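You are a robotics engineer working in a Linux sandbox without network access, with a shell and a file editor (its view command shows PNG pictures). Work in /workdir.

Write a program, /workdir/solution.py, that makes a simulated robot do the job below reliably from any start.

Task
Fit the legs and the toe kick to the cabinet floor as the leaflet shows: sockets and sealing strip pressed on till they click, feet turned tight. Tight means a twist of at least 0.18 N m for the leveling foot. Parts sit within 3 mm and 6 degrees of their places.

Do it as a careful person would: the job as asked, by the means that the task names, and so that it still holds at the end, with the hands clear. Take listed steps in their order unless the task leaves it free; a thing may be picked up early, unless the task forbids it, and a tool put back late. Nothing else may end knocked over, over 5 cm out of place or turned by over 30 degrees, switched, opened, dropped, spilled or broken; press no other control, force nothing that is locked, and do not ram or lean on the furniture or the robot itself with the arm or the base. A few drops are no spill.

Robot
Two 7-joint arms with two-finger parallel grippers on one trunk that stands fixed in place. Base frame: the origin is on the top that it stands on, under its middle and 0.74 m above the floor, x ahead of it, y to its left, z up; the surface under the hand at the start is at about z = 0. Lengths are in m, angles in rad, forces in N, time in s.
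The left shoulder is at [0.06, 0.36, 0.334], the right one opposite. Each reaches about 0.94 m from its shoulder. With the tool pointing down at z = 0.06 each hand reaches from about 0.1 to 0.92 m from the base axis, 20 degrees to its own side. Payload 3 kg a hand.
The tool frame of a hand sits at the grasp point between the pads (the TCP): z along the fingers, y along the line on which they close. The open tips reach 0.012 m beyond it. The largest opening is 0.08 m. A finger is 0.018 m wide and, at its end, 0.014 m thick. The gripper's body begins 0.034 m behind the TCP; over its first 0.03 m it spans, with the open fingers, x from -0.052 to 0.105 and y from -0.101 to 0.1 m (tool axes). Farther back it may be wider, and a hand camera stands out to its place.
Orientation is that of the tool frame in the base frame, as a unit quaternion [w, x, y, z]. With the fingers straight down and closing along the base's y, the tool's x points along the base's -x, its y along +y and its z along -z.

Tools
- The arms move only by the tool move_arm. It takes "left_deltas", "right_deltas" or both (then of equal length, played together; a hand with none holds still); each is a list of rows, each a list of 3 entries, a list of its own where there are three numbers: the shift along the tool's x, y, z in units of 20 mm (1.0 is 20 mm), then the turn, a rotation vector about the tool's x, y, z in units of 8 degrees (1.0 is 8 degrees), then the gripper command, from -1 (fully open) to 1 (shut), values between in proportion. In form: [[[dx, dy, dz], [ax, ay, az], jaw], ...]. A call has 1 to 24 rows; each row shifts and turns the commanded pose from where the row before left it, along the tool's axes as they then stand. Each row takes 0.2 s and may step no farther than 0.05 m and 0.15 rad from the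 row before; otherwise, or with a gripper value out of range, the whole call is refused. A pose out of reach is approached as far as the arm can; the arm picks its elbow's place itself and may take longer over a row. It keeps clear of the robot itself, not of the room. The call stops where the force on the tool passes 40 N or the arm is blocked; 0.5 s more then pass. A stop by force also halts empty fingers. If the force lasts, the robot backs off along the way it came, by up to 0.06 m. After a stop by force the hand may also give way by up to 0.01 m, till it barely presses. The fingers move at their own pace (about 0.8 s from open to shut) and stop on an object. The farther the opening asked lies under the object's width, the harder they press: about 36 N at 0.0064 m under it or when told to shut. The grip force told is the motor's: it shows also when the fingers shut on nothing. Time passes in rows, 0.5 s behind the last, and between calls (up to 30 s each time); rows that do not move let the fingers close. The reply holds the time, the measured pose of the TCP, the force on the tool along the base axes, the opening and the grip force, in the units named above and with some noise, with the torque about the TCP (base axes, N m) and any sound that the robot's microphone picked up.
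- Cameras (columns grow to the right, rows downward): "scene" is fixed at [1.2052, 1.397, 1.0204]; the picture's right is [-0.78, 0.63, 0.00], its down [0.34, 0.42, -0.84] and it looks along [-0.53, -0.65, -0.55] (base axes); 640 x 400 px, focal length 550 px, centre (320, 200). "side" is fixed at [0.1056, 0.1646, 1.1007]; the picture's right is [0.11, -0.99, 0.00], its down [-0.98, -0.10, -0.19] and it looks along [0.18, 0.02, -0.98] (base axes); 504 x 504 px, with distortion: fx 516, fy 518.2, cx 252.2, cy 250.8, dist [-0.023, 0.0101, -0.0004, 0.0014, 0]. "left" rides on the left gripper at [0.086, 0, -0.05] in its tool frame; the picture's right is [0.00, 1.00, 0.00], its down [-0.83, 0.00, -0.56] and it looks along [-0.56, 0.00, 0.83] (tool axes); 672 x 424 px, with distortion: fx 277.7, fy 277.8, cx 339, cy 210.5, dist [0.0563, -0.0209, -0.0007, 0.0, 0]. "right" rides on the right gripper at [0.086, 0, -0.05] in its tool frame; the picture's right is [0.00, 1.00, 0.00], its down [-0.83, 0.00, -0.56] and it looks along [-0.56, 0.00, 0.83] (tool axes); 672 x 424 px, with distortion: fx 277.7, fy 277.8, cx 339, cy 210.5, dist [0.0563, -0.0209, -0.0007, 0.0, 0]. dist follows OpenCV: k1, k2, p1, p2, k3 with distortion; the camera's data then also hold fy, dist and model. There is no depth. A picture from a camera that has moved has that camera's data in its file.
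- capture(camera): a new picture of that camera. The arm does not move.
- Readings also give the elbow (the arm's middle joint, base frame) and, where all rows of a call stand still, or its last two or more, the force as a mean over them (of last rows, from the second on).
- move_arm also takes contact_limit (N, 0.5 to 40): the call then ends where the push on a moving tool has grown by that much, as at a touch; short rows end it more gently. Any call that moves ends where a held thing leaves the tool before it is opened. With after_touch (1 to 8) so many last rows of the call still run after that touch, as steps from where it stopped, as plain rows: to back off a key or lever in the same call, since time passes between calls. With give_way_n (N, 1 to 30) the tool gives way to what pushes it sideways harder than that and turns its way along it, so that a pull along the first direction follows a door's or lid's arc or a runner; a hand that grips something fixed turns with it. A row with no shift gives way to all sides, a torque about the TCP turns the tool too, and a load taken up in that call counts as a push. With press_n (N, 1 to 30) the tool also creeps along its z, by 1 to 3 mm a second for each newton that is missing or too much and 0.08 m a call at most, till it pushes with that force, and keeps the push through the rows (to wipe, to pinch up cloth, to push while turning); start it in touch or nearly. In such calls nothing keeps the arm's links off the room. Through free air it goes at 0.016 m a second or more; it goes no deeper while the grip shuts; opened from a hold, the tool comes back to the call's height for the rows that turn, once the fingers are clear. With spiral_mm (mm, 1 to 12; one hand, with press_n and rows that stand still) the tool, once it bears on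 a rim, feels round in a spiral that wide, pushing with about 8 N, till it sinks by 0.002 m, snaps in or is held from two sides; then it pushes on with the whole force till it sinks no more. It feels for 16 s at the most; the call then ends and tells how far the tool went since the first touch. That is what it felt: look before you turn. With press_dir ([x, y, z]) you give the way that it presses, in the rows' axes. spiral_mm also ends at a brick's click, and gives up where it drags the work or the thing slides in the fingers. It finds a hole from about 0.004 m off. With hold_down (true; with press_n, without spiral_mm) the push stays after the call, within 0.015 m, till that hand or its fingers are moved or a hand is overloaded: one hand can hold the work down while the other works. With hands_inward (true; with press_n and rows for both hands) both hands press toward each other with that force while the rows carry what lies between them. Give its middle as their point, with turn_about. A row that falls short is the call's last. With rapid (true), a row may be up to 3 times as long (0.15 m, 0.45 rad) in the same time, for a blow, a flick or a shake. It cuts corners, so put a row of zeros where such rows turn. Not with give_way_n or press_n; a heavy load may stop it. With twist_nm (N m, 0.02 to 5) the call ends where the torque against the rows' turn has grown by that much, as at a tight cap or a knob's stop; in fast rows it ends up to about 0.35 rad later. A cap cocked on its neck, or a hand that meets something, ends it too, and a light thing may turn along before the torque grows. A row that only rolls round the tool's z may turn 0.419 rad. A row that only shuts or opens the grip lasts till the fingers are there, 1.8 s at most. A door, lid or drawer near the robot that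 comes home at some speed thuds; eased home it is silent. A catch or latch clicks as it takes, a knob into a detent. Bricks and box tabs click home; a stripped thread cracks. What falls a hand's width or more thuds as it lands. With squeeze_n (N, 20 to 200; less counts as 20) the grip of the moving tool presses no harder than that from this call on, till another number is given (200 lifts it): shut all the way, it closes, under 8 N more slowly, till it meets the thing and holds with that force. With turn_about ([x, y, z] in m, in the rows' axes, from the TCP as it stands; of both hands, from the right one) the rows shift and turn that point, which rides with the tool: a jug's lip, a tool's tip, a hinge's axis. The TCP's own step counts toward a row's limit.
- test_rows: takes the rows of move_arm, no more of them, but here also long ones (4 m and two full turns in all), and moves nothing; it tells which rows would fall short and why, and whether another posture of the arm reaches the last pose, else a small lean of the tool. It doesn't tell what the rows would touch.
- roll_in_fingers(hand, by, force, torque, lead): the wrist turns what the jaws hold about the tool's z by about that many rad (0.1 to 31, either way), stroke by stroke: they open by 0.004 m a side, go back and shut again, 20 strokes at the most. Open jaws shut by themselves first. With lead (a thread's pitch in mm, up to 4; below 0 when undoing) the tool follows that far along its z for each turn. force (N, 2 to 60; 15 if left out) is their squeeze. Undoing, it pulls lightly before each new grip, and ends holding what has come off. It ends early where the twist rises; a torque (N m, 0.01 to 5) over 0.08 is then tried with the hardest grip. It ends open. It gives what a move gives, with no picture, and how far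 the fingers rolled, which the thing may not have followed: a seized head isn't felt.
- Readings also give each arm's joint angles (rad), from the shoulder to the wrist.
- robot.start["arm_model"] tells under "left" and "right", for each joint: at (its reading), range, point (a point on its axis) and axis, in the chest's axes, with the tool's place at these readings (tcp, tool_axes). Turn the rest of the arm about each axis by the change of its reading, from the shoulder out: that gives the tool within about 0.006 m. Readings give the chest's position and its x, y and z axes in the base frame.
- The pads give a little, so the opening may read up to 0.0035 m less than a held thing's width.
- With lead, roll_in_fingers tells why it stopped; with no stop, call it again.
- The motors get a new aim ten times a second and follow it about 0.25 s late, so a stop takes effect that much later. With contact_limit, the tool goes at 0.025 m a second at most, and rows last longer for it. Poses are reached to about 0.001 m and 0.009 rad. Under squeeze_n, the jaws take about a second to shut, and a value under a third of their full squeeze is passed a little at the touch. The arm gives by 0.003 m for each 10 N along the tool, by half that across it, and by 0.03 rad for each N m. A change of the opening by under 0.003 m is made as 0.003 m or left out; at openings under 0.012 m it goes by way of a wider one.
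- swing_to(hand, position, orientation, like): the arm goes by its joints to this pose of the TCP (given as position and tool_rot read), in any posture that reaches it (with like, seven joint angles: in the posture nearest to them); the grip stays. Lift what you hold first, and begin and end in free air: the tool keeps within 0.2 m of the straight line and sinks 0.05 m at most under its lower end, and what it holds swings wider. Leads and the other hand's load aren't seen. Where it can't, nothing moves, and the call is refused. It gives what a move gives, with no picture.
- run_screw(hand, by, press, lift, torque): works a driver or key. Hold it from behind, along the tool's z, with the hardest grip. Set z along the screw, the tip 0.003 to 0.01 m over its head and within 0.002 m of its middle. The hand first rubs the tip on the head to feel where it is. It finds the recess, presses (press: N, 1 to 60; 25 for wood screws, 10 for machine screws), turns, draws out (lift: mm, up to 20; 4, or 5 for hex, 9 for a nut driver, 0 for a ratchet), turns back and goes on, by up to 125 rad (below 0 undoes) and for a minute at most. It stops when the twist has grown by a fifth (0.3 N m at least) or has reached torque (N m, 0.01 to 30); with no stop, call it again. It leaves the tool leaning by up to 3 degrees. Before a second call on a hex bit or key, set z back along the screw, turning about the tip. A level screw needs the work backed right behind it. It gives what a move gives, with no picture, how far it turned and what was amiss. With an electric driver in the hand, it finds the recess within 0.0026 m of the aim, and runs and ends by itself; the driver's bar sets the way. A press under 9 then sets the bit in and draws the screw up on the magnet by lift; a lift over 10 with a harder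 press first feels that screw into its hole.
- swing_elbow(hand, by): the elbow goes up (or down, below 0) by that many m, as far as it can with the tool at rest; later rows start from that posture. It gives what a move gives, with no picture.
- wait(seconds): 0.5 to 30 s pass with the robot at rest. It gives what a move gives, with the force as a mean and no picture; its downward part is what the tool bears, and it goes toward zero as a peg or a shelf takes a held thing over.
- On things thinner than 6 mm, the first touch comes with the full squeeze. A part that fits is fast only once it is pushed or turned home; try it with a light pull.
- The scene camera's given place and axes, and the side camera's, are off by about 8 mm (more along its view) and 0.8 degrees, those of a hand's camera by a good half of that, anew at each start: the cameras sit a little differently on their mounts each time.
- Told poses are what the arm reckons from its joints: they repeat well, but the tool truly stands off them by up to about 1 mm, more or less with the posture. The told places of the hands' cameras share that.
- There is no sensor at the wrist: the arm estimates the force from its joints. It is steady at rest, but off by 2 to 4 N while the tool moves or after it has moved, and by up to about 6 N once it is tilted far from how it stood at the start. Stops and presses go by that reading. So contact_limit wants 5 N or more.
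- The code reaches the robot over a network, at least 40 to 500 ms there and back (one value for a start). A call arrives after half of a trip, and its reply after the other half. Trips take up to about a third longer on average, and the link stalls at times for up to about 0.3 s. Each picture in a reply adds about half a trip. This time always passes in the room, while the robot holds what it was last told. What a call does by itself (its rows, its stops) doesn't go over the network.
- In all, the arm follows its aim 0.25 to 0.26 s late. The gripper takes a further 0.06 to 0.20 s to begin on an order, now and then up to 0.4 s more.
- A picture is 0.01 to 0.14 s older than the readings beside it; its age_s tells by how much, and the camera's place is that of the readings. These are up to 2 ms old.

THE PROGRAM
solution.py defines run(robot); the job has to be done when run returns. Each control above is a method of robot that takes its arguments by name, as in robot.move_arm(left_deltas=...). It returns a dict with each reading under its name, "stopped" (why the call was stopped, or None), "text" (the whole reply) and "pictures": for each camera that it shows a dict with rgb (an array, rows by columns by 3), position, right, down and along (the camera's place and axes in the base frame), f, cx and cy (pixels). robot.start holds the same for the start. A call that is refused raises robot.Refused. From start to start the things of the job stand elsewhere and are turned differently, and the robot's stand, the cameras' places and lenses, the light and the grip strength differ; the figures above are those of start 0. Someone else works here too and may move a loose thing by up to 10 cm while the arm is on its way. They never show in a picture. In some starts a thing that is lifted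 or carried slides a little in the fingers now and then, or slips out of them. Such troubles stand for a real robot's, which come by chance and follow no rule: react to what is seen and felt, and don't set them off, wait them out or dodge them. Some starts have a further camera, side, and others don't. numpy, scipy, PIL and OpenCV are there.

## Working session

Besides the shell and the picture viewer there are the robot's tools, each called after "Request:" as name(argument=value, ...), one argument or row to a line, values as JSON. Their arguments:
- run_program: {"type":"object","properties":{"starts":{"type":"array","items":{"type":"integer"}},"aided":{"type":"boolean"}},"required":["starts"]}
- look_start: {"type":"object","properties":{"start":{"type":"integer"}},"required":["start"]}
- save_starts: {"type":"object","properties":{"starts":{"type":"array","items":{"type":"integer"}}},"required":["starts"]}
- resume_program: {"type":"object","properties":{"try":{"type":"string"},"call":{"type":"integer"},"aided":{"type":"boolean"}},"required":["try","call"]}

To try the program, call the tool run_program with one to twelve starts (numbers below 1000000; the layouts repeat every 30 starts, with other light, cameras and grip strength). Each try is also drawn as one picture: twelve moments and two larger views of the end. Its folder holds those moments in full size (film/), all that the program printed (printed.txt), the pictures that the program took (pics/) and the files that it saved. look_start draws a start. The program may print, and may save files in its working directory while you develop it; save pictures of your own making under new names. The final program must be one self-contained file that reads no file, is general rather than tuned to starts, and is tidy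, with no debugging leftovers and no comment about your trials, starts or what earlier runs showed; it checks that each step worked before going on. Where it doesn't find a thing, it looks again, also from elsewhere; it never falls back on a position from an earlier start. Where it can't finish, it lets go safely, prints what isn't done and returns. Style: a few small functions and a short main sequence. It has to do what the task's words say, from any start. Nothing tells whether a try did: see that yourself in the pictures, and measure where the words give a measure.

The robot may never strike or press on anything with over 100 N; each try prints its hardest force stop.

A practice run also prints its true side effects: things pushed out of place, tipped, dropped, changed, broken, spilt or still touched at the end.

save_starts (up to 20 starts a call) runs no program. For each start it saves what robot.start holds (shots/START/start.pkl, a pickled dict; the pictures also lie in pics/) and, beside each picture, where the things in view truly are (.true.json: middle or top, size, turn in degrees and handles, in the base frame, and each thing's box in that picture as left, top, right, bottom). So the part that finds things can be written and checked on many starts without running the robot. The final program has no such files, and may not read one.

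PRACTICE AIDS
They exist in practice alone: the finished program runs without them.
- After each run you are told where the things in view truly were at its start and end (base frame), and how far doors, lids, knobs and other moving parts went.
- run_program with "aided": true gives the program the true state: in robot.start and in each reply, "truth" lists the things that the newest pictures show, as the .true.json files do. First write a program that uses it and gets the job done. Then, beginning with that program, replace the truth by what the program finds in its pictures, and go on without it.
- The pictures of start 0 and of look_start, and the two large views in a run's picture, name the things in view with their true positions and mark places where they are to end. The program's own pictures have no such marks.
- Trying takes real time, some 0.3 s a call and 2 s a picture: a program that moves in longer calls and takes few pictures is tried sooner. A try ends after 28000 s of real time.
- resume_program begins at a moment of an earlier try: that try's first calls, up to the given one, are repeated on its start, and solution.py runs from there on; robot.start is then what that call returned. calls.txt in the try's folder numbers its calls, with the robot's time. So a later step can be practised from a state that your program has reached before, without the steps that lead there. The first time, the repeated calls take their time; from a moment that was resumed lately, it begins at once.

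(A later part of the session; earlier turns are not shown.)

```bash
cd /workdir/dev; cat p/4job.py
```

```text
# ---- Finding things ----

FLOOR_VIEWS = {"left": [((0, -1.5, 0), 0.26, 0, 25), ((0, 1.5, 0), 0.24, 0, 0), ((-1, 0, 0), 0.28, 60, 20), ((0, 1, 0), 0.28, -60, 20),
                        ((1, 0, 0), 0.27, -100, 0), ((1, 0, 0), 0.27, 80, 0)],
               "right": [((0, 1.5, 0), 0.26, 0, 25), ((0, -1.5, 0), 0.24, 30, 0), ((1, 0, 0), 0.28, 90, 0), ((0, -1, 0), 0.28, -40, 20),
                         ((-1, 1, 0), 0.27, 170, 0), ((-1, 0, 0), 0.27, 80, -20)]}
LOOKOUTS = {"left": [((0.35, 0.45, 0), 0.38, 0, 22), ((0.52, 0.55, 0), 0.4, 0, 10), ((0.25, 0.58, 0), 0.32, 50, 25), ((0.42, 0.6, 0), 0.34, -60, 20)],
            "right": [((0.38, -0.08, 0), 0.36, 0, 15), ((0.38, -0.17, 0), 0.32, 90, 20), ((0.38, -0.14, 0), 0.32, -70, 20)]}
STOCK = {"left": {SOCKET: 4, TUBE: 4, CLIP: 2, GRILLE: 1}, "right": {FOOT: 4, KICK: 1, STRIP: 1}}


def find_floor(arm):
    """Finds the leaflet and the cabinet floor, and from the floor's holes how the hand's camera sits on its mount."""
    for point, yaw in (((0.42, 0.2, 0), 0), ((0.35, 0.3, 0), 40), ((0.35, 0.05, 0), -40)):
        wide = arm.view(point, 0.46, yaw, 15)
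        stands = [Thing(STAND, pose) for pose in sightings(LEAFLET, [wide], (0.6, 0.15, 0), 0.3, (0, 1, 2))[:1]]
        wide.covers += stands
        floors = [pose.at(HOLES.rest) for pose in sightings(HOLES, [wide], UP * HOLES.rest + point, 0.25, (0, 1, 2), 0.75)]
        if stands and floors:
            break
    else:
        raise Trouble("the leaflet and the cabinet floor are not to be seen")
    arm.scene[:] = [thing for thing in arm.scene if thing.part not in (STAND, BOARD)] + stands
    pictures = [wide] + [arm.view(floors[0](np.array(point) * 0.06), *view) for point, *view in FLOOR_VIEWS[arm.side]]

    def views(numbers):
        for picture in pictures:
            picture.eye = picture.tool @ arm.mount.nudged(numbers[:6])
        return [(picture, floors[0].nudged([*numbers[6:8], 0, 0, 0, numbers[8]])) for picture in pictures]
    numbers, share = settle(HOLES, views, 9, reaches=(12, 9, 7, 5, 3, 2, 1.5))
    if share < 0.8:
        raise Trouble("the views of the cabinet floor do not agree")
    arm.floor, arm.mount = views(numbers)[0][1], arm.mount.nudged(numbers[:6])
    arm.scene.append(Thing(BOARD, arm.floor))
    stands[0].pose, _ = fit(LEAFLET, pictures, stands[0].pose.at(0), reaches=(12, 8, 5, 3, 2))


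def missing(arm):
    return [part for part, number in STOCK[arm.side].items() if sum(thing.part is part for thing in arm.scene) < number]


def channels_first(kick, pictures):
    """The toe kick's pose with its y on the side of the channels, which show as light marks on the dark face."""
    face = np.array([(x * side, 6, z) for x in range(80, 120, 2) for side in (-1, 1) for z in range(30, 65, 5)]) / 1000

    def marked(pose):
        shades = [picture.colours(picture.pixels(pose(face))[None]).mean(2) for picture in pictures if pose.inverse()(picture.eye.place)[1] > 0.025]
        return max((shade.std() / shade.mean() for shade in shades), default=0.15)
    return max((kick, kick @ upright(yaw=180)), key=marked)


def survey(arm):
    """Looks over the arm's side of the table and enters the loose parts in the scene; looks from elsewhere while some are missing."""
    for turn in (0, 30, -30):
        pictures = [arm.view(point, distance, yaw + turn, lean) for point, distance, yaw, lean in LOOKOUTS[arm.side]]
        arm.scene[:] = [thing for thing in arm.scene if thing.fitted or thing.part not in STOCK[arm.side]]
        for part in STOCK[arm.side]:
            for pose in sightings(part, pictures, (0.4, 0.5 if arm.side == "left" else -0.1, part.rest), 0.3):
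                if part in missing(arm) and all(Thing(part, pose).gap(thing) > -0.003 for thing in arm.scene if thing.part.grips):
                    arm.scene.append(Thing(part, channels_first(pose, pictures) if part is KICK else pose))
        if not missing(arm):
            return


def loose(arm, part):
    return [thing for thing in arm.scene if thing.part is part and not thing.fitted]


def fitted(arm, part, near):
    return min((thing for thing in arm.scene if thing.part is part and thing.fitted), key=lambda thing: thing.pose.away(near))


# ---- Taking and placing ----

def ease(arm, pose, opening, but):
    """How well the hand can come down to a pose: above 1 with room to spare, below 0 not at all."""
    free = arm.clearance([pose], opening, but) + 0.001
    if free <= 0:
        return free
    room = min(min(room, 1.9 - abs(joints[4])) for joints, room in (arm.posture(pose + UP * rise) for rise in (0, 0.12)))
    return min(1, free / 0.003, room / 0.1) * (1 + min(free, 0.015) + min(room, 0.8) / 50)


def plan(arm, thing, goal):
    """Yields ways to take a thing to a goal: their ease, the thing, the grip, its pose in the tool's frame and at the goal."""
    turns = [upright(yaw=yaw) for yaw in thing.part.likes]
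    for grip, width, opening in thing.part.grips:
        taking, start = max(((ease(arm, thing.pose @ turn @ grip, opening, thing), thing.pose @ turn) for turn in turns), key=lambda pair: pair[0])
        if taking > 0:
            square = facing(grip.place, 0) if thing.part is GRILLE else grip
            placing, end = max(((ease(arm, goal @ turn @ square, width + 0.01, thing), goal @ turn) for turn in turns), key=lambda pair: pair[0])
            yield min(taking, placing), thing, (start @ grip, width, opening), square.inverse(), end
            if min(taking, placing) > 1:
                return


def size_up(arm):
    find_floor(arm)
    survey(arm)
    arm.scene += [Thing(RACK, Pose(thing.pose.at(0).place, arm.floor.axes)) for part in (SOCKET, TUBE, FOOT) if part in STOCK[arm.side]
                  for thing in loose(arm, part)]


def pick_up(arm, thing, tool, width, opening):
    arm.grip(opening)
    arm.travel(tool + UP * 0.07 + heading(tool.yaw) * 0.02)
    pose, share = fit(thing.part, [arm.look()], thing.pose)
    if share < 0.35 or pose.away(thing.pose) > 0.006:
        raise Trouble(f"the {thing.part.name} is no longer where it was")
    tool, thing.pose = pose @ thing.pose.inverse() @ tool, pose
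    arm.move(tool + UP * 0.05)
    arm.move(tool, step=0.008, contact_limit=10)
    arm.grip(0)
    if abs(arm.opening - width + 0.001) > 0.003:
        arm.grip(opening)
        raise Trouble(f"the fingers did not close on the {thing.part.name}")


def fetch(arm, part, goal):
    """Takes a loose part, unless the hand holds it already; gives the pose in which it is to reach its goal."""
    if not arm.held:
        if missing(arm):
            survey(arm)
        plans = [option for thing in sorted(loose(arm, part), key=lambda thing: -thing.pose.place[0])[:2] for option in plan(arm, thing, goal)]
        if not plans:
            raise Trouble(f"no {part.name} lies where it can be taken")
        _, thing, grip, arm.grasp, arm.goal = max(plans, key=lambda option: min(option[0], 1))
        arm.scene.remove(thing)
        pick_up(arm, thing, *grip)
        arm.held, thing.pose = thing, arm.pose @ arm.grasp
        arm.move(arm.aim + UP * 0.03, step=0.008)
    return arm.goal


def check_grasp(arm, picture):
    """Finds how the held thing has slid or tipped in the fingers."""
    part, expected, pads = arm.held.part, arm.pose @ arm.grasp, upright(arm.pose.place, arm.pose.yaw)
    shifts = (1, 2) if part is STRIP else (0, 1, 2)
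    level = max((fit(part, [picture], expected + UP * slide, shifts, pads, reaches=(5, 3, 2, 2)) for slide in (0, -0.003, -0.006, 0.003)),
                key=lambda found: found[1] - 15 * found[0].away(expected))
    tipped = [fit(part, [picture], pose, (*shifts, 4), pads, reaches=(12, 8, 5, 3, 2, 2)) for pose in (expected, level[0])]
    pose, share = max([level, *((pose, share - 0.1) for pose, share in tipped)], key=lambda found: found[1])
    if share < 0.35:
        raise Trouble(f"the {part.name} is not in the fingers as it should be")
    arm.grasp = arm.pose.inverse() @ pose


def offer(arm, goal, aside, target=None):
    """Brings the held thing near its goal and looks where the target really is; later tries aim a little beside it."""
    arm.travel(goal @ arm.grasp.inverse() + aside)
    picture = arm.look()
    check_grasp(arm, picture)
    if target:
        seen, share = fit(target.part, [picture], target.pose)
        if share < 0.3:
            raise Trouble(f"the {target.part.name} is not to be seen")
        goal = seen @ target.pose.inverse() @ goal
    return goal + next(arm.held.nudges)


def let_go(arm, goal, spare=0.014):
    """Leaves the held thing at its goal."""
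    arm.grip(min(0.08, arm.opening + spare))
    arm.scene.append(Thing(arm.held.part, goal, fitted=True))
    arm.held = None
    arm.move(arm.aim + UP * 0.05, step=0.01)


def insert(arm, goal, target, depth):
    """Brings the held round part to the mouth of its target, which lies so far above its goal."""
    goal = offer(arm, goal, UP * (depth + 0.035) + heading((goal @ arm.grasp.inverse()).yaw) * 0.035, target)
    tool = goal @ arm.grasp.inverse()
    arm.move(tool + UP * (depth + 0.02))
    arm.move(tool + UP * (depth + 0.003), step=0.008)
    return goal, tool


# ---- The job's steps ----

def fit_socket(arm, leg):
    hole = Thing(HOLE, arm.floor @ leg)
    goal, tool = insert(arm, fetch(arm, SOCKET, hole.pose), hole, 0.012)
    if not arm.press(tool):
        raise Trouble("the socket did not click")
    let_go(arm, goal)


def fit_tube(arm, leg):
    socket = fitted(arm, SOCKET, arm.floor @ leg)
    goal, tool = insert(arm, fetch(arm, TUBE, socket.pose + UP * 0.005), socket, 0.022)
    if arm.sink(tool, lag=0.004) > 0.008:
        raise Trouble("the tube did not go down")
    let_go(arm, goal)


def fit_clip(arm, leg):
    tube = fitted(arm, TUBE, arm.floor @ leg)
    goal, tool = insert(arm, fetch(arm, CLIP, Pose(tube.pose(UP * 0.027), arm.floor.axes)), tube, 0.048)
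    if arm.sink(tool) > 0.005:
        raise Trouble("the clip did not go down")
    let_go(arm, goal, 0.01)


def set_foot(arm, leg):
    tube = Thing(TUBE, (arm.floor @ leg) + UP * 0.005)
    goal, tool = insert(arm, fetch(arm, FOOT, tube.pose + UP * 0.07), tube, 0.005)
    if arm.sink(tool, step=0.003) > 0.003:
        raise Trouble("the foot did not enter the tube")
    let_go(arm, goal)


def run_down(arm, leg):
    """Screws a foot down with the fingertips on its face."""
    foot, axis = fitted(arm, FOOT, arm.floor @ leg), arm.floor @ leg
    top = facing(axis(UP * 0.124), axis.yaw)
    arm.grip(0.026)
    arm.travel(top + UP * 0.02)
    for _ in range(10):
        arm.roll(arm.aim.yaw - top.yaw - 230)
        arm.move(facing(top.place, top.yaw + 230) + UP * 0.008)
        arm.move(arm.aim + UP * -0.011, step=0.004)
        arm.roll(220, press_n=12)
        sunk, top = top.z - arm.pose.z, top.at(arm.pose.z)
        arm.move(arm.aim + UP * 0.015)
        arm.aim = arm.pose
        if top.z < axis.z + 0.114 and sunk < 0.001:
            foot.pose = axis + UP * 0.063
            return
    raise Trouble("the foot does not go down")


def twist(holder, turner, start):
    """Turns the foot's head, stroke by stroke, till the hand that holds the tube feels that it is tight."""
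    holder.grip(0)
    for _ in range(8):
        turner.grip(0)
        if abs(holder.opening - 0.027) > 0.003 or abs(turner.opening - 0.053) > 0.003:
            raise Trouble("the hands did not close on the tube and the foot")
        slack = turner.reply[f"{holder.side}_torque"][2]
        for turn in range(8, 48, 8):
            turner.move(facing(start.place, start.yaw - turn, -15))
            if slack - turner.reply[f"{holder.side}_torque"][2] > 0.45:
                return
        turner.grip(0.07)
        turner.move(start)
    raise Trouble("the foot does not get tight")


def tighten(turner, holder, leg):
    """One hand holds the tube from the side while the other turns the foot from above."""
    yaw = holder.floor.yaw + (112 if leg in FRONT_LEGS else 68 if leg.place[1] < 0 else 75)
    out, tube = heading(yaw), facing(holder.floor(leg(UP * 0.062)), yaw, 88)
    head = facing(turner.floor(leg(UP * 0.097)), yaw + (35 if leg is LEGS[3] else 20), -15)
    ways = {holder: [holder.floor @ facing((-0.083, 0.465, 0.2), 130, 88), tube + UP * 0.12 + out * 0.033, tube + out * 0.015, tube + out * 0.003],
            turner: [Pose(turner.floor((-0.04, -0.2, 0.23)), head.axes), head + UP * 0.075 + out * -0.06, head + UP * 0.025 + out * -0.006, head]}
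    for arm in (turner, holder):
        arm.grip(0.07)
        arm.travel(ways[arm][0])
    trail = []
    try:
        for arm, way in ways.items():
            for last, pose in itertools.pairwise(way):
                trail.append((arm, last))
                arm.move(pose, step=0.03 if pose is not way[-1] else 0.005)
        twist(holder, turner, head)
    finally:
        turner.grip(0.07)
        holder.grip(0.07)
        for arm, pose in reversed(trail):
            arm.move(pose)
        holder.park()


def square_clip(arm, leg):
    """Pinches the clip's head so that it points straight ahead."""
    head = arm.floor @ leg @ facing((0.04, 0, 0.046), 0, 30)
    arm.grip(0.04)
    arm.travel(head + arm.floor.axes @ (0.045, 0, 0.07))
    arm.move(head, step=0.01, contact_limit=10)
    arm.grip(0)
    width = arm.opening
    arm.grip(0.04)
    arm.move(head + arm.floor.axes @ (0.045, 0, 0.07))
    if abs(width - 0.016) > 0.003:
        raise Trouble("the clip's head is not where it should be")


def locate(arm, part, goal):
    """Looks from above where exactly a part of the front stands."""
    arm.grip(0.08)
    pose, share = fit(part, [arm.view(goal.at(0.11).place, 0.22, yaw, 25) for yaw in (180, 155)], goal)
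    if share < 0.35 or pose.away(goal) > 0.007:
        raise Trouble(f"the {part.name} is not in its place")
    return pose


def check_kick(arm):
    fitted(arm, KICK, arm.floor).pose = locate(arm, KICK, arm.floor @ KICK_PLACE)


def fit_kick(arm):
    ahead = arm.floor.axes[:, 0]
    goal = offer(arm, fetch(arm, KICK, arm.floor @ KICK_PLACE + ahead * -0.0017), UP * 0.13)
    tool = goal @ arm.grasp.inverse()
    arm.move(tool + UP * 0.11 + ahead * 0.004)
    arm.move(tool + UP * 0.042 + ahead * 0.004, step=0.008, contact_limit=10)
    arm.move(tool + UP * 0.042, step=0.002)
    if arm.sink(tool) > 0.008:
        raise Trouble("the toe kick did not go down")
    let_go(arm, goal + ahead * 0.0017, 0.005)


def hook(arm, goal, corner, moves):
    """Leads a corner of the held thing along steps of (outward, up, tilt), counted from where it is to end."""
    side = math.copysign(1, corner[0])
    for out, up, tilt in moves:
        pivot = goal @ Pose(corner) @ upright((out * side, 0, up), lean=tilt * side)
        arm.move(pivot @ Pose(corner).inverse() @ arm.grasp.inverse(), step=0.003 if arm.aim.away(pivot) < 0.02 else 0.008)
        if arm.pose.z - arm.aim.z > 0.002:
            raise Trouble(f"the {arm.held.part.name} caught on an edge")


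def fit_grille(arm):
    kick = fitted(arm, KICK, arm.floor)
    goal = offer(arm, fetch(arm, GRILLE, kick.pose + UP * 0.041), UP * 0.085 + arm.floor.axes[:, 0] * -0.035, kick)
    hook(arm, goal, (-0.0645, 0, 0.006), [(-0.002, 0.07, 3), (-0.002, 0.054, 3), (-0.002, 0.046, 3), (-0.002, 0.041, 3), (0.0015, 0.041, 3),
                                          (0.0015, 0.039, 0), (0, 0.033, 0)])
    if arm.sink(goal @ arm.grasp.inverse()) > 0.004:
        raise Trouble("the grille did not go down")
    let_go(arm, goal, 0.008)


def fit_strip(arm):
    kick = fitted(arm, KICK, arm.floor)
    goal = offer(arm, fetch(arm, STRIP, kick.pose + UP * 0.084), UP * 0.045)
    hook(arm, goal, (-0.153, 0, 0), [(0.002, 0.03, 2), (0.002, 0.016, 2), (0.002, 0.008, 2), (0.002, 0.005, 2), (-0.0015, 0.005, 2),
                                     (-0.0015, 0.005, 0), (0, 0.003, 0)])
    if not arm.press(goal @ arm.grasp.inverse()):
        raise Trouble("the sealing strip did not click")
    let_go(arm, goal, 0.006)


def centre_kick(arm):
    """Slides the toe kick by its strip till it stands in the middle."""
    goal = arm.floor @ KICK_PLACE + UP * 0.084
    grip, width, _ = STRIP.grips[0]
    for margin in (0.001, 0.0015, 0.002, 0.0025):
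        pose = locate(arm, STRIP, goal)
        off = goal.inverse()(pose.place)[0]
        if abs(off) < margin:
            return
        arm.grip(width + 0.008)
        arm.travel(pose @ grip + UP * 0.03)
        arm.move(pose @ grip, step=0.008, contact_limit=10)
        arm.grip(0)
        arm.move(pose @ Pose((-off, 0, 0)) @ grip, step=0.002)
        arm.grip(width + 0.008)
        arm.move(arm.aim + UP * 0.03)
    raise Trouble("the toe kick does not stay in the middle")
```

```bash
cd /workdir/runs; ls | tail -15; cat 065_start15/log.txt | cut -c1-220 | head -70
```

```text
063_start8
063_start9
064_start2
065_start12
065_start14
065_start15
065_start16
065_start17
065_start18
065_start32
065_start35
065_start38
065_start41
065_start44
065_start47
STEP 0 size_up call 0 real 0 cpu 0
   p7 find_floor leaflet 0.81 d [-0.7 -1.1  0. ] [0.  0.  0.5] -> [559.1 233.6   0. ] 3.2 t0.0 
   floor [342.8 194.9  18. ] -0.1 t0.0 [ 86.1   1.4 -48.7]
    toe kick [ 379.7 -150.     0. ] -0.1 t0.0 TRUE [0.38, -0.146, 0.046] y-180.0 t0 z[0.0, 0.092]
    sealing strip [ 379.7 -215.1   12. ] -0.1 t0.0 
    {'foot': 4, 'toe kick': 1, 'sealing strip': 1}
STEP 1 size_up call 24 real 131 cpu 23
   p17 find_floor leaflet 0.97 d [0.5 1.3 0. ] [0.  0.  0.2] -> [559.5 234.4   0. ] 3.1 t0.0 
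   floor [502.8 194.9  18. ] -0.1 t0.0 [ 86.2   0.9 -52.4]
    clip [389.  602.8   0. ] 10.5 t0.0 TRUE [0.398, 0.605, 0.012] y-79.0 t0 z[0.0, 0.023]
    clip [306.4 596.    0. ] 15.3 t0.0 TRUE [0.316, 0.599, 0.012] y-75.0 t0 z[0.0, 0.023]
    grille [560.3 570.    0. ] 28.9 t0.0 TRUE [0.56, 0.57, 0.025] y29.0 t0 z[0.0, 0.051]
    {'socket': 4, 'tube': 4, 'clip': 2, 'grille': 1}
STEP 2 fit_socket call 48 real 382 cpu 60
   pick [455.1 459.3  37. ] -22.5 t30.0 w 0.038 ease 1.02 to 180 ease -0.01
   p22 pick_up socket 0.98 d [-0.2  0.7  0. ] [0. 0. 0.] -> [454.9 460.   15. ] -0.0 t0.0 TRUE [0.455, 0.46, 0.023] y0.0 t0 z[0.003, 0.042]
    grip 38.0 39.7
   p23 held socket 0.92 d [-0.8  0.   0.3] [0. 0. 0.] -> [545.9  95.2  65.4] -180.0 t0.3 TRUE [0.546, 0.095, 0.073] y-158.0 t0 z[0.053, 0.092]
   p23 offer hole 0.00 d [0. 0. 0.] [0. 0. 0.] -> [582.7  94.9  18. ] -0.1 t0.0 
fit_socket: the hole is not to be seen
   p24 held socket 0.95 d [-0. -0. -0.] [-0.  0.  0.] -> [547.6  94.9  65.3] -180.0 t0.4 TRUE [0.548, 0.095, 0.073] y-158.0 t0 z[0.053, 0.092]
   p24 offer hole 0.00 d [0. 0. 0.] [0. 0. 0.] -> [582.7  94.9  18. ] -0.1 t0.0 
fit_socket: the hole is not to be seen
   p25 held socket 0.94 d [ 0. -0. -0.] [-0.  0. -0.] -> [547.9  94.9  65.4] -180.0 t0.2 TRUE [0.548, 0.095, 0.072] y-158.0 t0 z[0.052, 0.091]
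   p25 offer hole 0.00 d [0. 0. 0.] [0. 0. 0.] -> [582.7  94.9  18. ] -0.1 t0.0 
fit_socket: the hole is not to be seen
   p26 held socket 0.94 d [ 0. -0.  0.] [-0. -0.  0.] -> [547.6  95.5  64.9] -180.0 t0.3 TRUE [0.548, 0.096, 0.072] y-158.0 t0 z[0.053, 0.092]
   p26 offer hole 0.00 d [0. 0. 0.] [0. 0. 0.] -> [582.7  94.9  18. ] -0.1 t0.0 
fit_socket: the hole is not to be seen
   p27 held socket 0.94 d [ 0. -0.  0.] [ 0.  0. -0.] -> [547.3  95.1  65.4] -180.0 t0.2 TRUE [0.547, 0.095, 0.072] y-158.0 t0 z[0.053, 0.092]
   p27 offer hole 0.00 d [0. 0. 0.] [0. 0. 0.] -> [582.7  94.9  18. ] -0.1 t0.0 
fit_socket: the hole is not to be seen
   p28 held socket 0.92 d [-0.   0.  -0.1] [0. 0. 0.] -> [547.7  95.   65.4] -180.0 t0.2 TRUE [0.548, 0.095, 0.073] y-158.0 t0 z[0.053, 0.092]
   p28 offer hole 0.00 d [0. 0. 0.] [0. 0. 0.] -> [582.7  94.9  18. ] -0.1 t0.0 
fit_socket: the hole is not to be seen
   p29 held socket 0.97 d [ 0. -0.  0.] [-0. -0. -0.] -> [547.   94.9  65. ] 179.9 t0.1 TRUE [0.548, 0.095, 0.072] y-158.0 t0 z[0.053, 0.092]
   p29 offer hole 0.00 d [0. 0. 0.] [0. 0. 0.] -> [582.7  94.9  18. ] -0.1 t0.0 
fit_socket: the hole is not to be seen
FAILED 2 fit_socket
[548.   95.5 136.4] 179.9 t29.8 0.038 [0.459, 0.291, -0.038, 2.323, -1.346, 0.199, -1.424]
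[ 299.9 -450.2  349.6] -0.1 t0.2 0.0801 [-0.354, -1.009, -0.005, 2.831, -0.003, 1.323, -0.354]
    sink 0.3 off [-0.2  0.4  0.3] f [-5.7 -0.8 13.5]
```

```bash
cd /workdir/runs; sed -n '/STEP 6/,$p' 065_start41/log.txt | cut -c1-220 | head -80
```

```text
STEP 6 fit_tube call 154 real 723 cpu 106
   pick [454.2 540.2  60. ] 52.5 t0.0 w 0.028 ease 1.02 to 38 ease 1.02
   p30 pick_up tube 0.77 d [-0.1 -0.3  0. ] [0. 0. 0.] -> [454.2 539.9   0. ] -0.0 t0.0 TRUE [0.455, 0.54, 0.038] y0.0 t0 z[0.0, 0.075]
    grip 27.1 39.7
   p31 held tube 1.00 d [-1.4 -0.5  2.6] [ 0. -0.  0.] -> [448.4 116.2  81.7] 37.8 t0.1 TRUE [0.45, 0.117, 0.116] y-15.0 t0 z[0.079, 0.154]
   p31 offer socket 0.99 d [0.5 0.3 0. ] [ 0.  0. -0.] -> [423.2  95.4  18. ] 37.6 t0.0 TRUE [0.423, 0.095, 0.026] y-105.0 t0 z[0.006, 0.045]
    sink 22.2 off [-0.3 -1.1 22.2] f [-7.8  1.8 12.1]
fit_tube: the tube did not go down
   p32 held tube 0.95 d [-0. -0.  0.] [ 0. -0. -0.] -> [449.9 116.6  80. ] 37.8 t0.1 TRUE [0.451, 0.117, 0.114] y-15.0 t0 z[0.077, 0.152]
   p32 offer socket 0.99 d [0.7 0.3 0. ] [ 0.  0. -0.] -> [423.4  95.4  18. ] 37.6 t0.0 TRUE [0.423, 0.095, 0.026] y-105.0 t0 z[0.006, 0.045]
    sink 22.2 off [-0.2 -1.2 22.2] f [-8.5  0.7 13.5]
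fit_tube: the tube did not go down
   p33 held tube 0.95 d [-0.  0. -0.] [ 0. -0.  0.] -> [450.5 117.   80.1] 37.8 t0.1 TRUE [0.451, 0.118, 0.114] y-15.0 t0 z[0.077, 0.152]
   p33 offer socket 0.99 d [1.2 0.3 0. ] [ 0.  0. -0.] -> [423.9  95.3  18. ] 37.6 t0.0 TRUE [0.423, 0.095, 0.026] y-105.0 t0 z[0.006, 0.045]
    sink 22.4 off [ 0.2 -1.  22.4] f [-7.6  0.9 11.9]
fit_tube: the tube did not go down
   p34 held tube 0.95 d [-0. -0.  0.] [ 0. -0. -0.] -> [450.5 116.2  79.9] 37.8 t0.1 TRUE [0.452, 0.117, 0.114] y-15.0 t0 z[0.077, 0.152]
   p34 offer socket 0.98 d [0.8 0.3 0. ] [ 0.  0. -0.] -> [423.5  95.4  18. ] 37.6 t0.0 TRUE [0.423, 0.095, 0.026] y-105.0 t0 z[0.006, 0.045]
    sink 22.8 off [-0.7 -1.  22.8] f [-6.9  2.1 14.4]
fit_tube: the tube did not go down
   p35 held tube 0.95 d [-0. -0. -0.] [ 0. -0.  0.] -> [450.6 116.5  80.1] 37.8 t0.1 TRUE [0.452, 0.117, 0.114] y-15.0 t0 z[0.077, 0.152]
   p35 offer socket 0.99 d [0.9 0.2 0. ] [ 0.  0. -0.] -> [423.7  95.3  18. ] 37.6 t0.0 TRUE [0.423, 0.095, 0.026] y-105.0 t0 z[0.006, 0.045]
    sink 22.3 off [-0.5 -0.3 22.3] f [-8.4  1.7 14.1]
fit_tube: the tube did not go down
   p36 held tube 0.91 d [-0.1 -0.1  0.2] [ 0. -0. -0.] -> [449.7 116.8  80.5] 37.8 t0.1 TRUE [0.451, 0.117, 0.115] y-15.0 t0 z[0.077, 0.152]
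   p36 offer socket 0.98 d [0.8 0.5 0. ] [ 0.  0. -0.] -> [423.6  95.6  18. ] 37.6 t0.0 TRUE [0.423, 0.095, 0.026] y-105.0 t1 z[0.006, 0.045]
    sink 22.5 off [-0.4 -2.1 22.5] f [-9.6  0.1 13.4]
fit_tube: the tube did not go down
   p37 held tube 0.98 d [ 0.1  0.  -0.3] [ 0. -0. -0.] -> [450.5 116.9  79.8] 37.8 t0.1 TRUE [0.452, 0.117, 0.114] y-15.0 t0 z[0.077, 0.152]
   p37 offer socket 0.99 d [0.8 0.6 0. ] [ 0.  0. -0.] -> [423.6  95.7  18. ] 37.6 t0.0 TRUE [0.423, 0.095, 0.026] y-105.0 t1 z[0.006, 0.046]
    sink 22.3 off [-0.2 -1.1 22.3] f [-6.9  0.9 12.6]
fit_tube: the tube did not go down
FAILED 6 fit_tube
[425.3  96.7 147.8] 37.8 t0.1 0.0271 [0.593, 0.051, 0.031, 2.564, -0.003, 0.527, 1.286]
[ 299.9 -450.2  349.6] 0.2 t0.1 0.08 [-0.353, -1.012, -0.005, 2.833, -0.005, 1.319, -0.358]
    sink 2.5 off [ 0.6 -0.1  2.5] f [-1.8 -0.4  1.3]
```

```bash
cd /workdir/runs; sed -n '/STEP 26/,$p' 065_start35/log.txt | cut -c1-220 | head -90; cat /workdir/dev/ld.py
```

```text
STEP 26 fit_kick call 686 real 2240 cpu 232
   pick [ 306.9 -149.8   88. ] -0.1 t0.0 w 0.012 ease 0.83 to 90 ease -0.00
   p55 pick_up toe kick 0.97 d [-0.   0.4  0. ] [ 0.  0. -0.] -> [ 379.9 -149.6    0. ] -0.1 t0.0 TRUE [0.38, -0.146, 0.046] y-180.0 t0 z[0.0, 0.092]
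    grip 11.7 32.8
   p56 held toe kick 0.87 d [ 0.2  0.1 -1.8] [ 0.   0.  -0.3] -> [465.4 195.2 146. ] 89.3 t0.5 TRUE [0.461, 0.195, 0.193] y-90.0 t1 z[0.145, 0.24]
    sink -1.5 off [ 1.4  0.6 -1.5] f [-0.4 -3.4  8.2]
STEP 27 check_kick call 717 real 2344 cpu 233
   p58 locate toe kick 0.97 d [0.6 1.  0. ] [0.  0.  0.1] -> [466.6 196.4  18. ] 90.0 t0.0 TRUE [0.462, 0.196, 0.064] y-90.0 t0 z[0.018, 0.11]
STEP 28 fit_grille call 723 real 2353 cpu 234
   pick [534.3 635.1  44. ] -2.8 t0.0 w 0.017 ease 1.03 to -90 ease 1.02
   p59 pick_up grille 0.80 d [-0.4  0.3  0. ] [0.  0.  0.1] -> [533.9 635.4   0. ] -2.7 t0.0 TRUE [0.534, 0.635, 0.025] y-3.0 t0 z[0.0, 0.051]
    grip 16.2 33.2
   p60 held grille 0.86 d [ 0.2 -1.  -3.2] [ 0. -0. -0.] -> [431.1 195.7 140.5] -89.7 t0.2 TRUE [0.431, 0.197, 0.166] y-90.0 t0 z[0.141, 0.192]
   p60 offer toe kick 0.87 d [-1.6 -0.4  0. ] [ 0.   0.  -0.1] -> [465. 196.  18.] 89.9 t0.0 TRUE [0.462, 0.196, 0.064] y-90.0 t0 z[0.018, 0.11]
    sink -0.5 off [ 0.6  0.1 -0.5] f [-1.4  1.7  5.8]
STEP 29 check_kick call 754 real 2428 cpu 236
   p62 locate toe kick 0.59 d [1.7 2.3 0. ] [0.  0.  0.1] -> [467.6 197.7  18. ] 90.0 t0.0 TRUE [0.463, 0.197, 0.064] y-90.0 t0 z[0.018, 0.11]
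STEP 30 fit_strip call 762 real 2446 cpu 236
   pick [ 380.2 -215.1   25. ] 179.9 t0.0 w 0.017 ease 1.02 to 90 ease 1.02
   p63 pick_up sealing strip 0.91 d [1.5 0.2 0. ] [0. 0. 0.] -> [ 381.8 -214.9   12. ] -0.1 t0.0 
    grip 16.5 32.8
   p64 held sealing strip 0.97 d [-0.3 -0.  -1.4] [ 0.  -0.  -0.1] -> [467.9 197.6 145. ] 90.1 t0.2 
    #787 move_arm ['heard: snap']
    press True off [-0.3 -0.8 -0.4] f [-0.7 -1.2 -1.6]
STEP 31 centre_kick call 790 real 2500 cpu 238
   p66 locate sealing strip 0.84 d [ 1.3 -1.4  0. ] [0.  0.  0.1] -> [467.3 194.  102. ] 90.0 t0.0 
    grip 16.5 33.1
   p68 locate sealing strip 0.81 d [ 1.7 -1.6  0. ] [0.  0.  0.2] -> [467.7 193.7 102. ] 90.2 t0.0 
    grip 16.5 32.8
   p70 locate sealing strip 0.86 d [ 1.8 -1.2  0. ] [0. 0. 0.] -> [467.8 194.2 102. ] 90.0 t0.0 
DONE real 2559
import pickle,glob,time,sys,itertools
exec(open('/workdir/dev/core.py').read().split('class Arm')[0]); exec(open('/workdir/dev/vis.py').read())
np.set_printoptions(precision=2,suppress=True,linewidth=200)
def load(f): return pickle.load(open(f,'rb'))
STARTS=[1,3,5,7,9,10,14,16,17,19]
def shot(s,n): return load(f'/workdir/runs/043_start{s}/{n}.pkl')
CAL=load('/workdir/dev/cal.pkl')
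def pic(s,n):
    h=shot(s,n); a='R' if n[0] in 'Rfk' else 'L'
    p=Picture(h,CAL[s,a],[(Part('f',fingers(h['o'])),Pose(h['tp'],h['tR']))]); p.truth=h['truth']; p.raw=h['rgb']; return p
def draw(p,items,sc=3,margin=25,gam=0.75):
    im=cv2.resize((255*(p.raw/255.)**gam).astype(np.uint8)[:,:,::-1],None,fx=sc,fy=sc,interpolation=cv2.INTER_CUBIC); A=[]
    for part,pose in items:
        e=p.outline(part,pose)
        if not len(e): continue
        px=p.pixels(pose(e[:,:3])); A.append(px)
        for q in px: cv2.circle(im,tuple(np.round(((q+0.5)*sc-0.5)*16).astype(int).tolist()),14,(0,0,255),-1,cv2.LINE_AA,4)
    if not A: return im
    A=np.vstack(A); lo=np.maximum((A.min(0)-margin)*sc,0).astype(int); hi=((A.max(0)+margin)*sc).astype(int)
    return im[lo[1]:hi[1],lo[0]:hi[0]]
def sheet(ims,W=1700,out='/tmp/m.png'):
    x=y=h=0; put=[]
    for im in ims:
        im=im[:,:W]
        if x+im.shape[1]>W: x=0; y+=h; h=0
        put.append((x,y,im)); x+=im.shape[1]+4; h=max(h,im.shape[0]+4)
    M=np.zeros((y+h,W,3),np.uint8)
    for x,y,im in put: M[y:y+im.shape[0],x:x+im.shape[1]]=im
    cv2.imwrite(out,M)
NAME={'socket':'leg socket','tube':'leg tube','clip':'toe kick clip','foot':'leveling foot','toe kick':'toe kick','grille':'vent grille','sealing strip':'sealing strip'}
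Z={'socket':0.015,'tube':0,'clip':0,'foot':0.003,'toe kick':0,'grille':0,'sealing strip':0.012}
def true(part,T):
    o=[]
    if part.name=="sealing strip": return [upright([0.38,-0.215,0.012])]
    for t in T:
        if t['name']!=NAME[part.name]: continue
        c=at(t['centre'],Z[part.name]); y=t['yaw']
        if part.name=="clip": y+=90; c=c-0.0095*heading(y)
        if part is KICK: c=c-[0,0.004,0]
        o.append(upright(c,y))
    return o
```

```bash
cd /workdir/runs; for f in 0[5-6]*/log.txt; do awk -v f=$f '/^STEP/{s=$2" "$3} /leaves|left the|slipped|no longer|thud/{print f, s, substr($0,1,170)}' $f; done | head -70
```

```text
057_start14/log.txt 10 fit_clip the clip is no longer where it was; trying again
057_start2/log.txt 3 fit_socket     #82 move_arm ['stopped in row 4 (left hand): the held thing left the tool; the commanded pose is now the measured one']
057_start2/log.txt 3 fit_socket the left arm stopped: stopped in row 4 (left hand): the held thing left the tool; the commanded pose is now the measured one; trying again
063_start11/log.txt 26 fit_kick     #685 move_arm ['stopped in row 4 (right hand): the held thing left the tool; the commanded pose is now the measured one']
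063_start11/log.txt 26 fit_kick fit_kick: the right arm stopped: stopped in row 4 (right hand): the held thing left the tool; the commanded pose is now the measured one
063_start2/log.txt 26 fit_kick     #665 move_arm ['heard: thud', 'stopped in row 6 (right hand): the held thing left the tool; the commanded pose is now the measured one']
063_start2/log.txt 26 fit_kick fit_kick: the right arm stopped: stopped in row 6 (right hand): the held thing left the tool; the commanded pose is now the measured one
063_start7/log.txt 18 set_foot set_foot: the foot is no longer where it was
063_start8/log.txt 26 fit_kick     #687 move_arm ['stopped in row 4 (right hand): the held thing left the tool; the commanded pose is now the measured one']
063_start8/log.txt 26 fit_kick fit_kick: the right arm stopped: stopped in row 4 (right hand): the held thing left the tool; the commanded pose is now the measured one
064_start2/log.txt 26 t     #669 move_arm ['heard: thud', 'stopped in row 1 (right hand): the held thing left the tool; the commanded pose is now the measured one']
065_start12/log.txt 2 fit_socket     #60 swing_to ['heard: thud', 'stopped (left hand): the held thing left the tool; the commanded pose is now the measured one']
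065_start12/log.txt 2 fit_socket fit_socket: the left arm stopped: stopped (left hand): the held thing left the tool; the commanded pose is now the measured one
065_start12/log.txt 3 fit_socket     #196 move_arm ['stopped in row 2 (left hand): the held thing left the tool; the commanded pose is now the measured one']
065_start12/log.txt 3 fit_socket fit_socket: the left arm stopped: stopped in row 2 (left hand): the held thing left the tool; the commanded pose is now the measured one
065_start17/log.txt 5 fit_socket     #138 move_arm ['stopped in row 4 (left hand): the held thing left the tool; the commanded pose is now the measured one']
065_start17/log.txt 5 fit_socket fit_socket: the left arm stopped: stopped in row 4 (left hand): the held thing left the tool; the commanded pose is now the measured one
065_start17/log.txt 6 fit_tube     #183 move_arm ['stopped in row 3 (left hand): the held thing left the tool; the commanded pose is now the measured one']
065_start17/log.txt 6 fit_tube fit_tube: the left arm stopped: stopped in row 3 (left hand): the held thing left the tool; the commanded pose is now the measured one
065_start17/log.txt 7 fit_tube     #272 move_arm ['stopped in row 4 (left hand): the held thing left the tool; the commanded pose is now the measured one']
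065_start17/log.txt 7 fit_tube fit_tube: the left arm stopped: stopped in row 4 (left hand): the held thing left the tool; the commanded pose is now the measured one
065_start35/log.txt 10 fit_clip     #268 move_arm ['stopped in row 4 (left hand): the held thing left the tool; the commanded pose is now the measured one']
065_start35/log.txt 10 fit_clip fit_clip: the left arm stopped: stopped in row 4 (left hand): the held thing left the tool; the commanded pose is now the measured one
065_start38/log.txt 3 fit_socket     #93 move_arm ['stopped in row 4 (left hand): the held thing left the tool; the commanded pose is now the measured one']
065_start38/log.txt 3 fit_socket fit_socket: the left arm stopped: stopped in row 4 (left hand): the held thing left the tool; the commanded pose is now the measured one
065_start38/log.txt 4 fit_socket     #146 swing_to ['heard: thud', 'stopped (left hand): the held thing left the tool; the commanded pose is now the measured one']
065_start38/log.txt 4 fit_socket fit_socket: the left arm stopped: stopped (left hand): the held thing left the tool; the commanded pose is now the measured one
```

```bash
cd /workdir/runs; sed -n '/STEP 2 /,$p' 065_start12/log.txt | cut -c1-200 | head -70; ls 065_start12 | head -80 | tr '\n' ' '
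```

```text
STEP 2 fit_socket call 49 real 317 cpu 58
   pick [455.1 459.2  37. ] 142.5 t0.0 w 0.038 ease 1.02 to -150 ease 1.02
   p22 pick_up socket 0.94 d [-0.5  1.3  0. ] [0. 0. 0.] -> [454.7 460.6  15. ] -0.0 t0.0 TRUE [0.455, 0.46, 0.023] y0.0 t0 z[0.003, 0.042]
    grip 38.0 32.1
    #60 swing_to ['heard: thud', 'stopped (left hand): the held thing left the tool; the commanded pose is now the measured one']
fit_socket: the left arm stopped: stopped (left hand): the held thing left the tool; the commanded pose is now the measured one
    clip [390.3 621.    0. ] -12.3 t0.0 TRUE [0.4, 0.619, 0.012] y-102.0 t0 z[0.0, 0.023]
    clip [243.9 614.4   0. ] 16.7 t0.0 TRUE [0.253, 0.617, 0.012] y-74.0 t0 z[0.0, 0.023]
    grille [545.8 615.6   0. ] -11.1 t0.0 TRUE [0.545, 0.616, 0.025] y-11.0 t0 z[0.0, 0.051]
    {'socket': 3, 'tube': 4, 'clip': 2, 'grille': 1}
   pick [389.7 459.4  37. ] 112.5 t0.0 w 0.038 ease 1.01 to -150 ease 1.02
   p35 pick_up socket 0.92 d [0.5 1.1 0. ] [0. 0. 0.] -> [390.1 460.5  15. ] -0.0 t0.0 TRUE [0.39, 0.46, 0.023] y0.0 t0 z[0.003, 0.042]
    grip 38.0 32.9
   p36 held socket 0.82 d [0.1 0.1 0.5] [ 0.  0. -0.] -> [392.9  77.5  65.6] -150.2 t0.1 TRUE [0.393, 0.078, 0.072] y98.0 t1 z[0.052, 0.092]
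   p36 offer hole 0.97 d [ 0. -0.  0.] [ 0.  0. -0.] -> [423.1  94.6  18. ] -0.0 t0.0 
    #99 move_arm ['stopped in row 3 (left hand): the force on the tool passed its limit at 40 N (the readings are from after the stop); the commanded pose is now the measured one']
fit_socket: the left arm stopped: stopped in row 3 (left hand): the force on the tool passed its limit at 40 N (the readings are from after the stop); the commanded pose is now the measured one
   p37 held socket 0.61 d [-1.8 -1.2 -0.6] [-0. -0.  0.] -> [390.8  75.8  64.8] -150.3 t0.1 TRUE [0.391, 0.077, 0.076] y101.0 t10 z[0.051, 0.1]
   p37 offer hole 0.43 d [0.4 0.  0. ] [ 0.  0. -0.] -> [423.4  94.7  18. ] -0.0 t0.0 
    #105 move_arm ['stopped in row 2 (left hand): the force on the tool passed its limit at 40 N (the readings are from after the stop); the commanded pose is now the measured one']
fit_socket: the left arm stopped: stopped in row 2 (left hand): the force on the tool passed its limit at 40 N (the readings are from after the stop); the commanded pose is now the measured one
   p38 held socket 0.70 d [-3.4 -1.7 -0.3] [ 0.  -5.7  0. ] -> [388.6  75.7  64.6] -149.9 t5.9 TRUE [0.392, 0.078, 0.076] y102.0 t12 z[0.05, 0.101]
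   p38 offer hole 0.29 d [-0.6 -0.1  0. ] [ 0.  0. -0.] -> [422.4  94.5  18. ] -0.0 t0.0 
fit_socket: the hole is not to be seen
   p39 held socket 0.98 d [1.7 0.9 4.7] [-0.  -5.4  0. ] -> [394.5  78.5  69.6] -150.2 t5.6 TRUE [0.395, 0.079, 0.077] y102.0 t6 z[0.054, 0.099]
   p39 offer hole 0.34 d [-0.6 -2.   0. ] [ 0.  0. -0.] -> [422.4  92.6  18. ] -0.0 t0.0 
    #125 move_arm ['stopped in row 1 (left hand): the force on the tool passed its limit at 41 N (the readings are from after the stop); the commanded pose is now the measured one']
fit_socket: the left arm stopped: stopped in row 1 (left hand): the force on the tool passed its limit at 41 N (the readings are from after the stop); the commanded pose is now the measured one
   p40 held socket 0.98 d [-0. -0. -0.] [0. 0. 0.] -> [393.4  76.7  65. ] -150.1 t0.1 TRUE [0.393, 0.078, 0.072] y102.0 t0 z[0.052, 0.091]
   p40 offer hole 1.00 d [ 0.3 -0.5  0. ] [ 0.  0. -0.] -> [423.3  94.1  18. ] -0.0 t0.0 
    #140 move_arm ['stopped in row 1 (left hand): the force on the tool passed its limit at 40 N (the readings are from after the stop); the commanded pose is now the measured one']
fit_socket: the left arm stopped: stopped in row 1 (left hand): the force on the tool passed its limit at 40 N (the readings are from after the stop); the commanded pose is now the measured one
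   p41 held socket 0.98 d [-0.1 -0.  -0.1] [ 0. -0. -0.] -> [393.   77.2  64.9] -150.2 t0.1 TRUE [0.393, 0.078, 0.072] y102.0 t0 z[0.052, 0.091]
   p41 offer hole 1.00 d [ 0.2 -0.   0. ] [ 0.  0. -0.] -> [423.2  94.6  18. ] -0.0 t0.0 
    #155 move_arm ['heard: snap']
    press True off [-0.3  1.1  1.1] f [-5.1  3.5 -0.1]
STEP 3 fit_socket call 158 real 934 cpu 171
    clip [243.5 614.9   0. ] 16.9 t0.0 TRUE [0.253, 0.617, 0.012] y-74.0 t0 z[0.0, 0.023]
    clip [390.5 621.3   0. ] -12.4 t0.0 TRUE [0.4, 0.619, 0.012] y-102.0 t0 z[0.0, 0.023]
    grille [544.6 615.9   0. ] -11.1 t0.0 TRUE [0.545, 0.616, 0.025] y-11.0 t0 z[0.0, 0.051]
    {'socket': 2, 'tube': 4, 'clip': 2, 'grille': 1}
   pick [324.1 459.7  37. ] -52.5 t30.0 w 0.038 ease 1.01 to -53 ease 1.02
   p54 pick_up socket 0.96 d [ 0.9 -0.2  0. ] [0. 0. 0.] -> [325.  459.5  15. ] -0.0 t0.0 TRUE [0.325, 0.46, 0.023] y0.0 t0 z[0.003, 0.042]
    grip 38.1 31.8
   p55 held socket 0.94 d [-0.5  0.6  0.1] [ 0. -0. -0.] -> [284.   67.3  64.8] -52.5 t0.1 TRUE [0.284, 0.068, 0.072] y-3.0 t1 z[0.052, 0.092]
   p55 offer hole 1.00 d [ 0.2 -0.1  0. ] [ 0.  0. -0.] -> [263.2  94.6  18. ] -0.0 t0.0 
    #196 move_arm ['stopped in row 2 (left hand): the held thing left the tool; the commanded pose is now the measured one']
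fit_socket: the left arm stopped: stopped in row 2 (left hand): the held thing left the tool; the commanded pose is now the measured one
    clip [390.7 621.4   0. ] -12.0 t0.0 TRUE [0.4, 0.619, 0.012] y-102.0 t0 z[0.0, 0.023]
    clip [244.1 614.1   0. ] 17.0 t0.0 TRUE [0.253, 0.617, 0.012] y-74.0 t0 z[0.0, 0.023]
    grille [546.1 616.2   0. ] -11.2 t0.0 TRUE [0.545, 0.616, 0.025] y-11.0 t0 z[0.0, 0.051]
    {'socket': 1, 'tube': 4, 'clip': 2, 'grille': 1}
   pick [260.  459.8  37. ] 52.5 t30.0 w 0.038 ease 1.01 to -53 ease 1.02
   p68 pick_up socket 0.96 d [0.6 0.7 0. ] [0. 0. 0.] -> [260.6 460.5  15. ] -0.0 t0.0 TRUE [0.26, 0.46, 0.023] y0.0 t0 z[0.003, 0.042]
    grip 38.1 32.1
   p69 held socket 0.92 d [-0.4  0.5  0.4] [-0.  0.  0.] -> [283.9  67.4  65. ] -52.3 t0.2 TRUE [0.284, 0.068, 0.073] y-105.0 t0 z[0.053, 0.092]
   p69 offer hole 1.00 d [-0.2 -0.   0. ] [ 0.  0. -0.] -> [262.8  94.6  18. ] -0.0 t0.0 
    #235 move_arm ['stopped in row 2 (left hand): the force on the tool passed its limit at 40 N (the readings are from after the stop); the commanded pose is now the measured one']
fit_socket: the left arm stopped: stopped in row 2 (left hand): the force on the tool passed its limit at 40 N (the readings are from after the stop); the commanded pose is now the measured one
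    #239 move_arm ['stopped in row 3 (left hand): the force on the tool passed its limit at 40 N (the readings are from after the stop); the commanded pose is now the measured one']
fit_socket: the left arm stopped: stopped in row 3 (left hand): the force on the tool passed its limit at 40 N (the readings are from after the stop); the commanded pose is now the measured one
   p70 held socket 0.78 d [ 0.3 -0.3  0. ] [-0. -0.  0.] -> [285.1  66.5  65. ] -52.3 t0.3 TRUE [0.284, 0.068, 0.073] y-104.0 t3 z[0.052, 0.094]
   p70 offer hole 0.94 d [ 0.2 -0.5  0. ] [ 0.  0. -0.] -> [263.3  94.2  18. ] -0.0 t0.0 
    #245 move_arm ['stopped in row 2 (left hand): the force on the tool passed its limit at 40 N (the readings are from after the stop); the commanded pose is now the measured one']
fit_socket: the left arm stopped: stopped in row 2 (left hand): the force on the tool passed its limit at 40 N (the readings are from after the stop); the commanded pose is now the measured one
   p71 held socket 0.97 d [ 0.5 -0.7  0.9] [ 0.  -4.7  0. ] -> [284.6  66.   66.1] -52.4 t4.8 TRUE [0.284, 0.067, 0.073] y-103.0 t5 z[0.051, 0.096]
   p71 offer hole 0.59 d [-0.2 -0.1  0. ] [ 0.  0. -0.] -> [262.8  94.6  18. ] -0.0 t0.0 
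    #252 move_arm ['stopped in row 3 (left hand): the force on the tool passed its limit at 50 N (the readings are from after the stop); the commanded pose is now the measured one']
fit_socket: the left arm stopped: stopped in row 3 (left hand): the force on the tool passed its limit at 50 N (the readings are from after the stop); the commanded pose is now the measured one
   p72 held socket 0.65 d [ 0.3 -0.5  0.3] [-0.  0.  0.] -> [284.2  66.8  65. ] -52.3 t0.3 TRUE [0.285, 0.066, 0.073] y-99.0 t10 z[0.048, 0.098]
calls.txt film film.png log.txt p001.pkl p002.pkl p003.pkl p004.pkl p005.pkl p006.pkl p007.pkl p008.pkl p009.pkl p010.pkl p011.pkl p012.pkl p013.pkl p014.pkl p015.pkl p016.pkl p017.pkl p018.pkl p019.pkl p020.pkl p021.pkl p022.pkl p023.pkl p024.pkl p025.pkl p026.pkl p027.pkl p028.pkl p029.pkl p030.pkl p031.pkl p032.pkl p033.pkl p034.pkl p035.pkl p036.pkl p037.pkl p038.pkl p039.pkl p040.pkl p041.pkl p042.pkl p043.pkl p044.pkl p045.pkl p046.pkl p047.pkl p048.pkl p049.pkl p050.pkl p051.pkl p052.pkl p053.pkl p054.pkl p055.pkl p056.pkl p057.pkl p058.pkl p059.pkl p060.pkl p061.pkl p062.pkl p063.pkl p064.pkl p065.pkl p066.pkl p067.pkl p068.pkl p069.pkl p070.pkl p071.pkl p072.pkl p073.pkl p074.pkl p075.pkl pics 
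```

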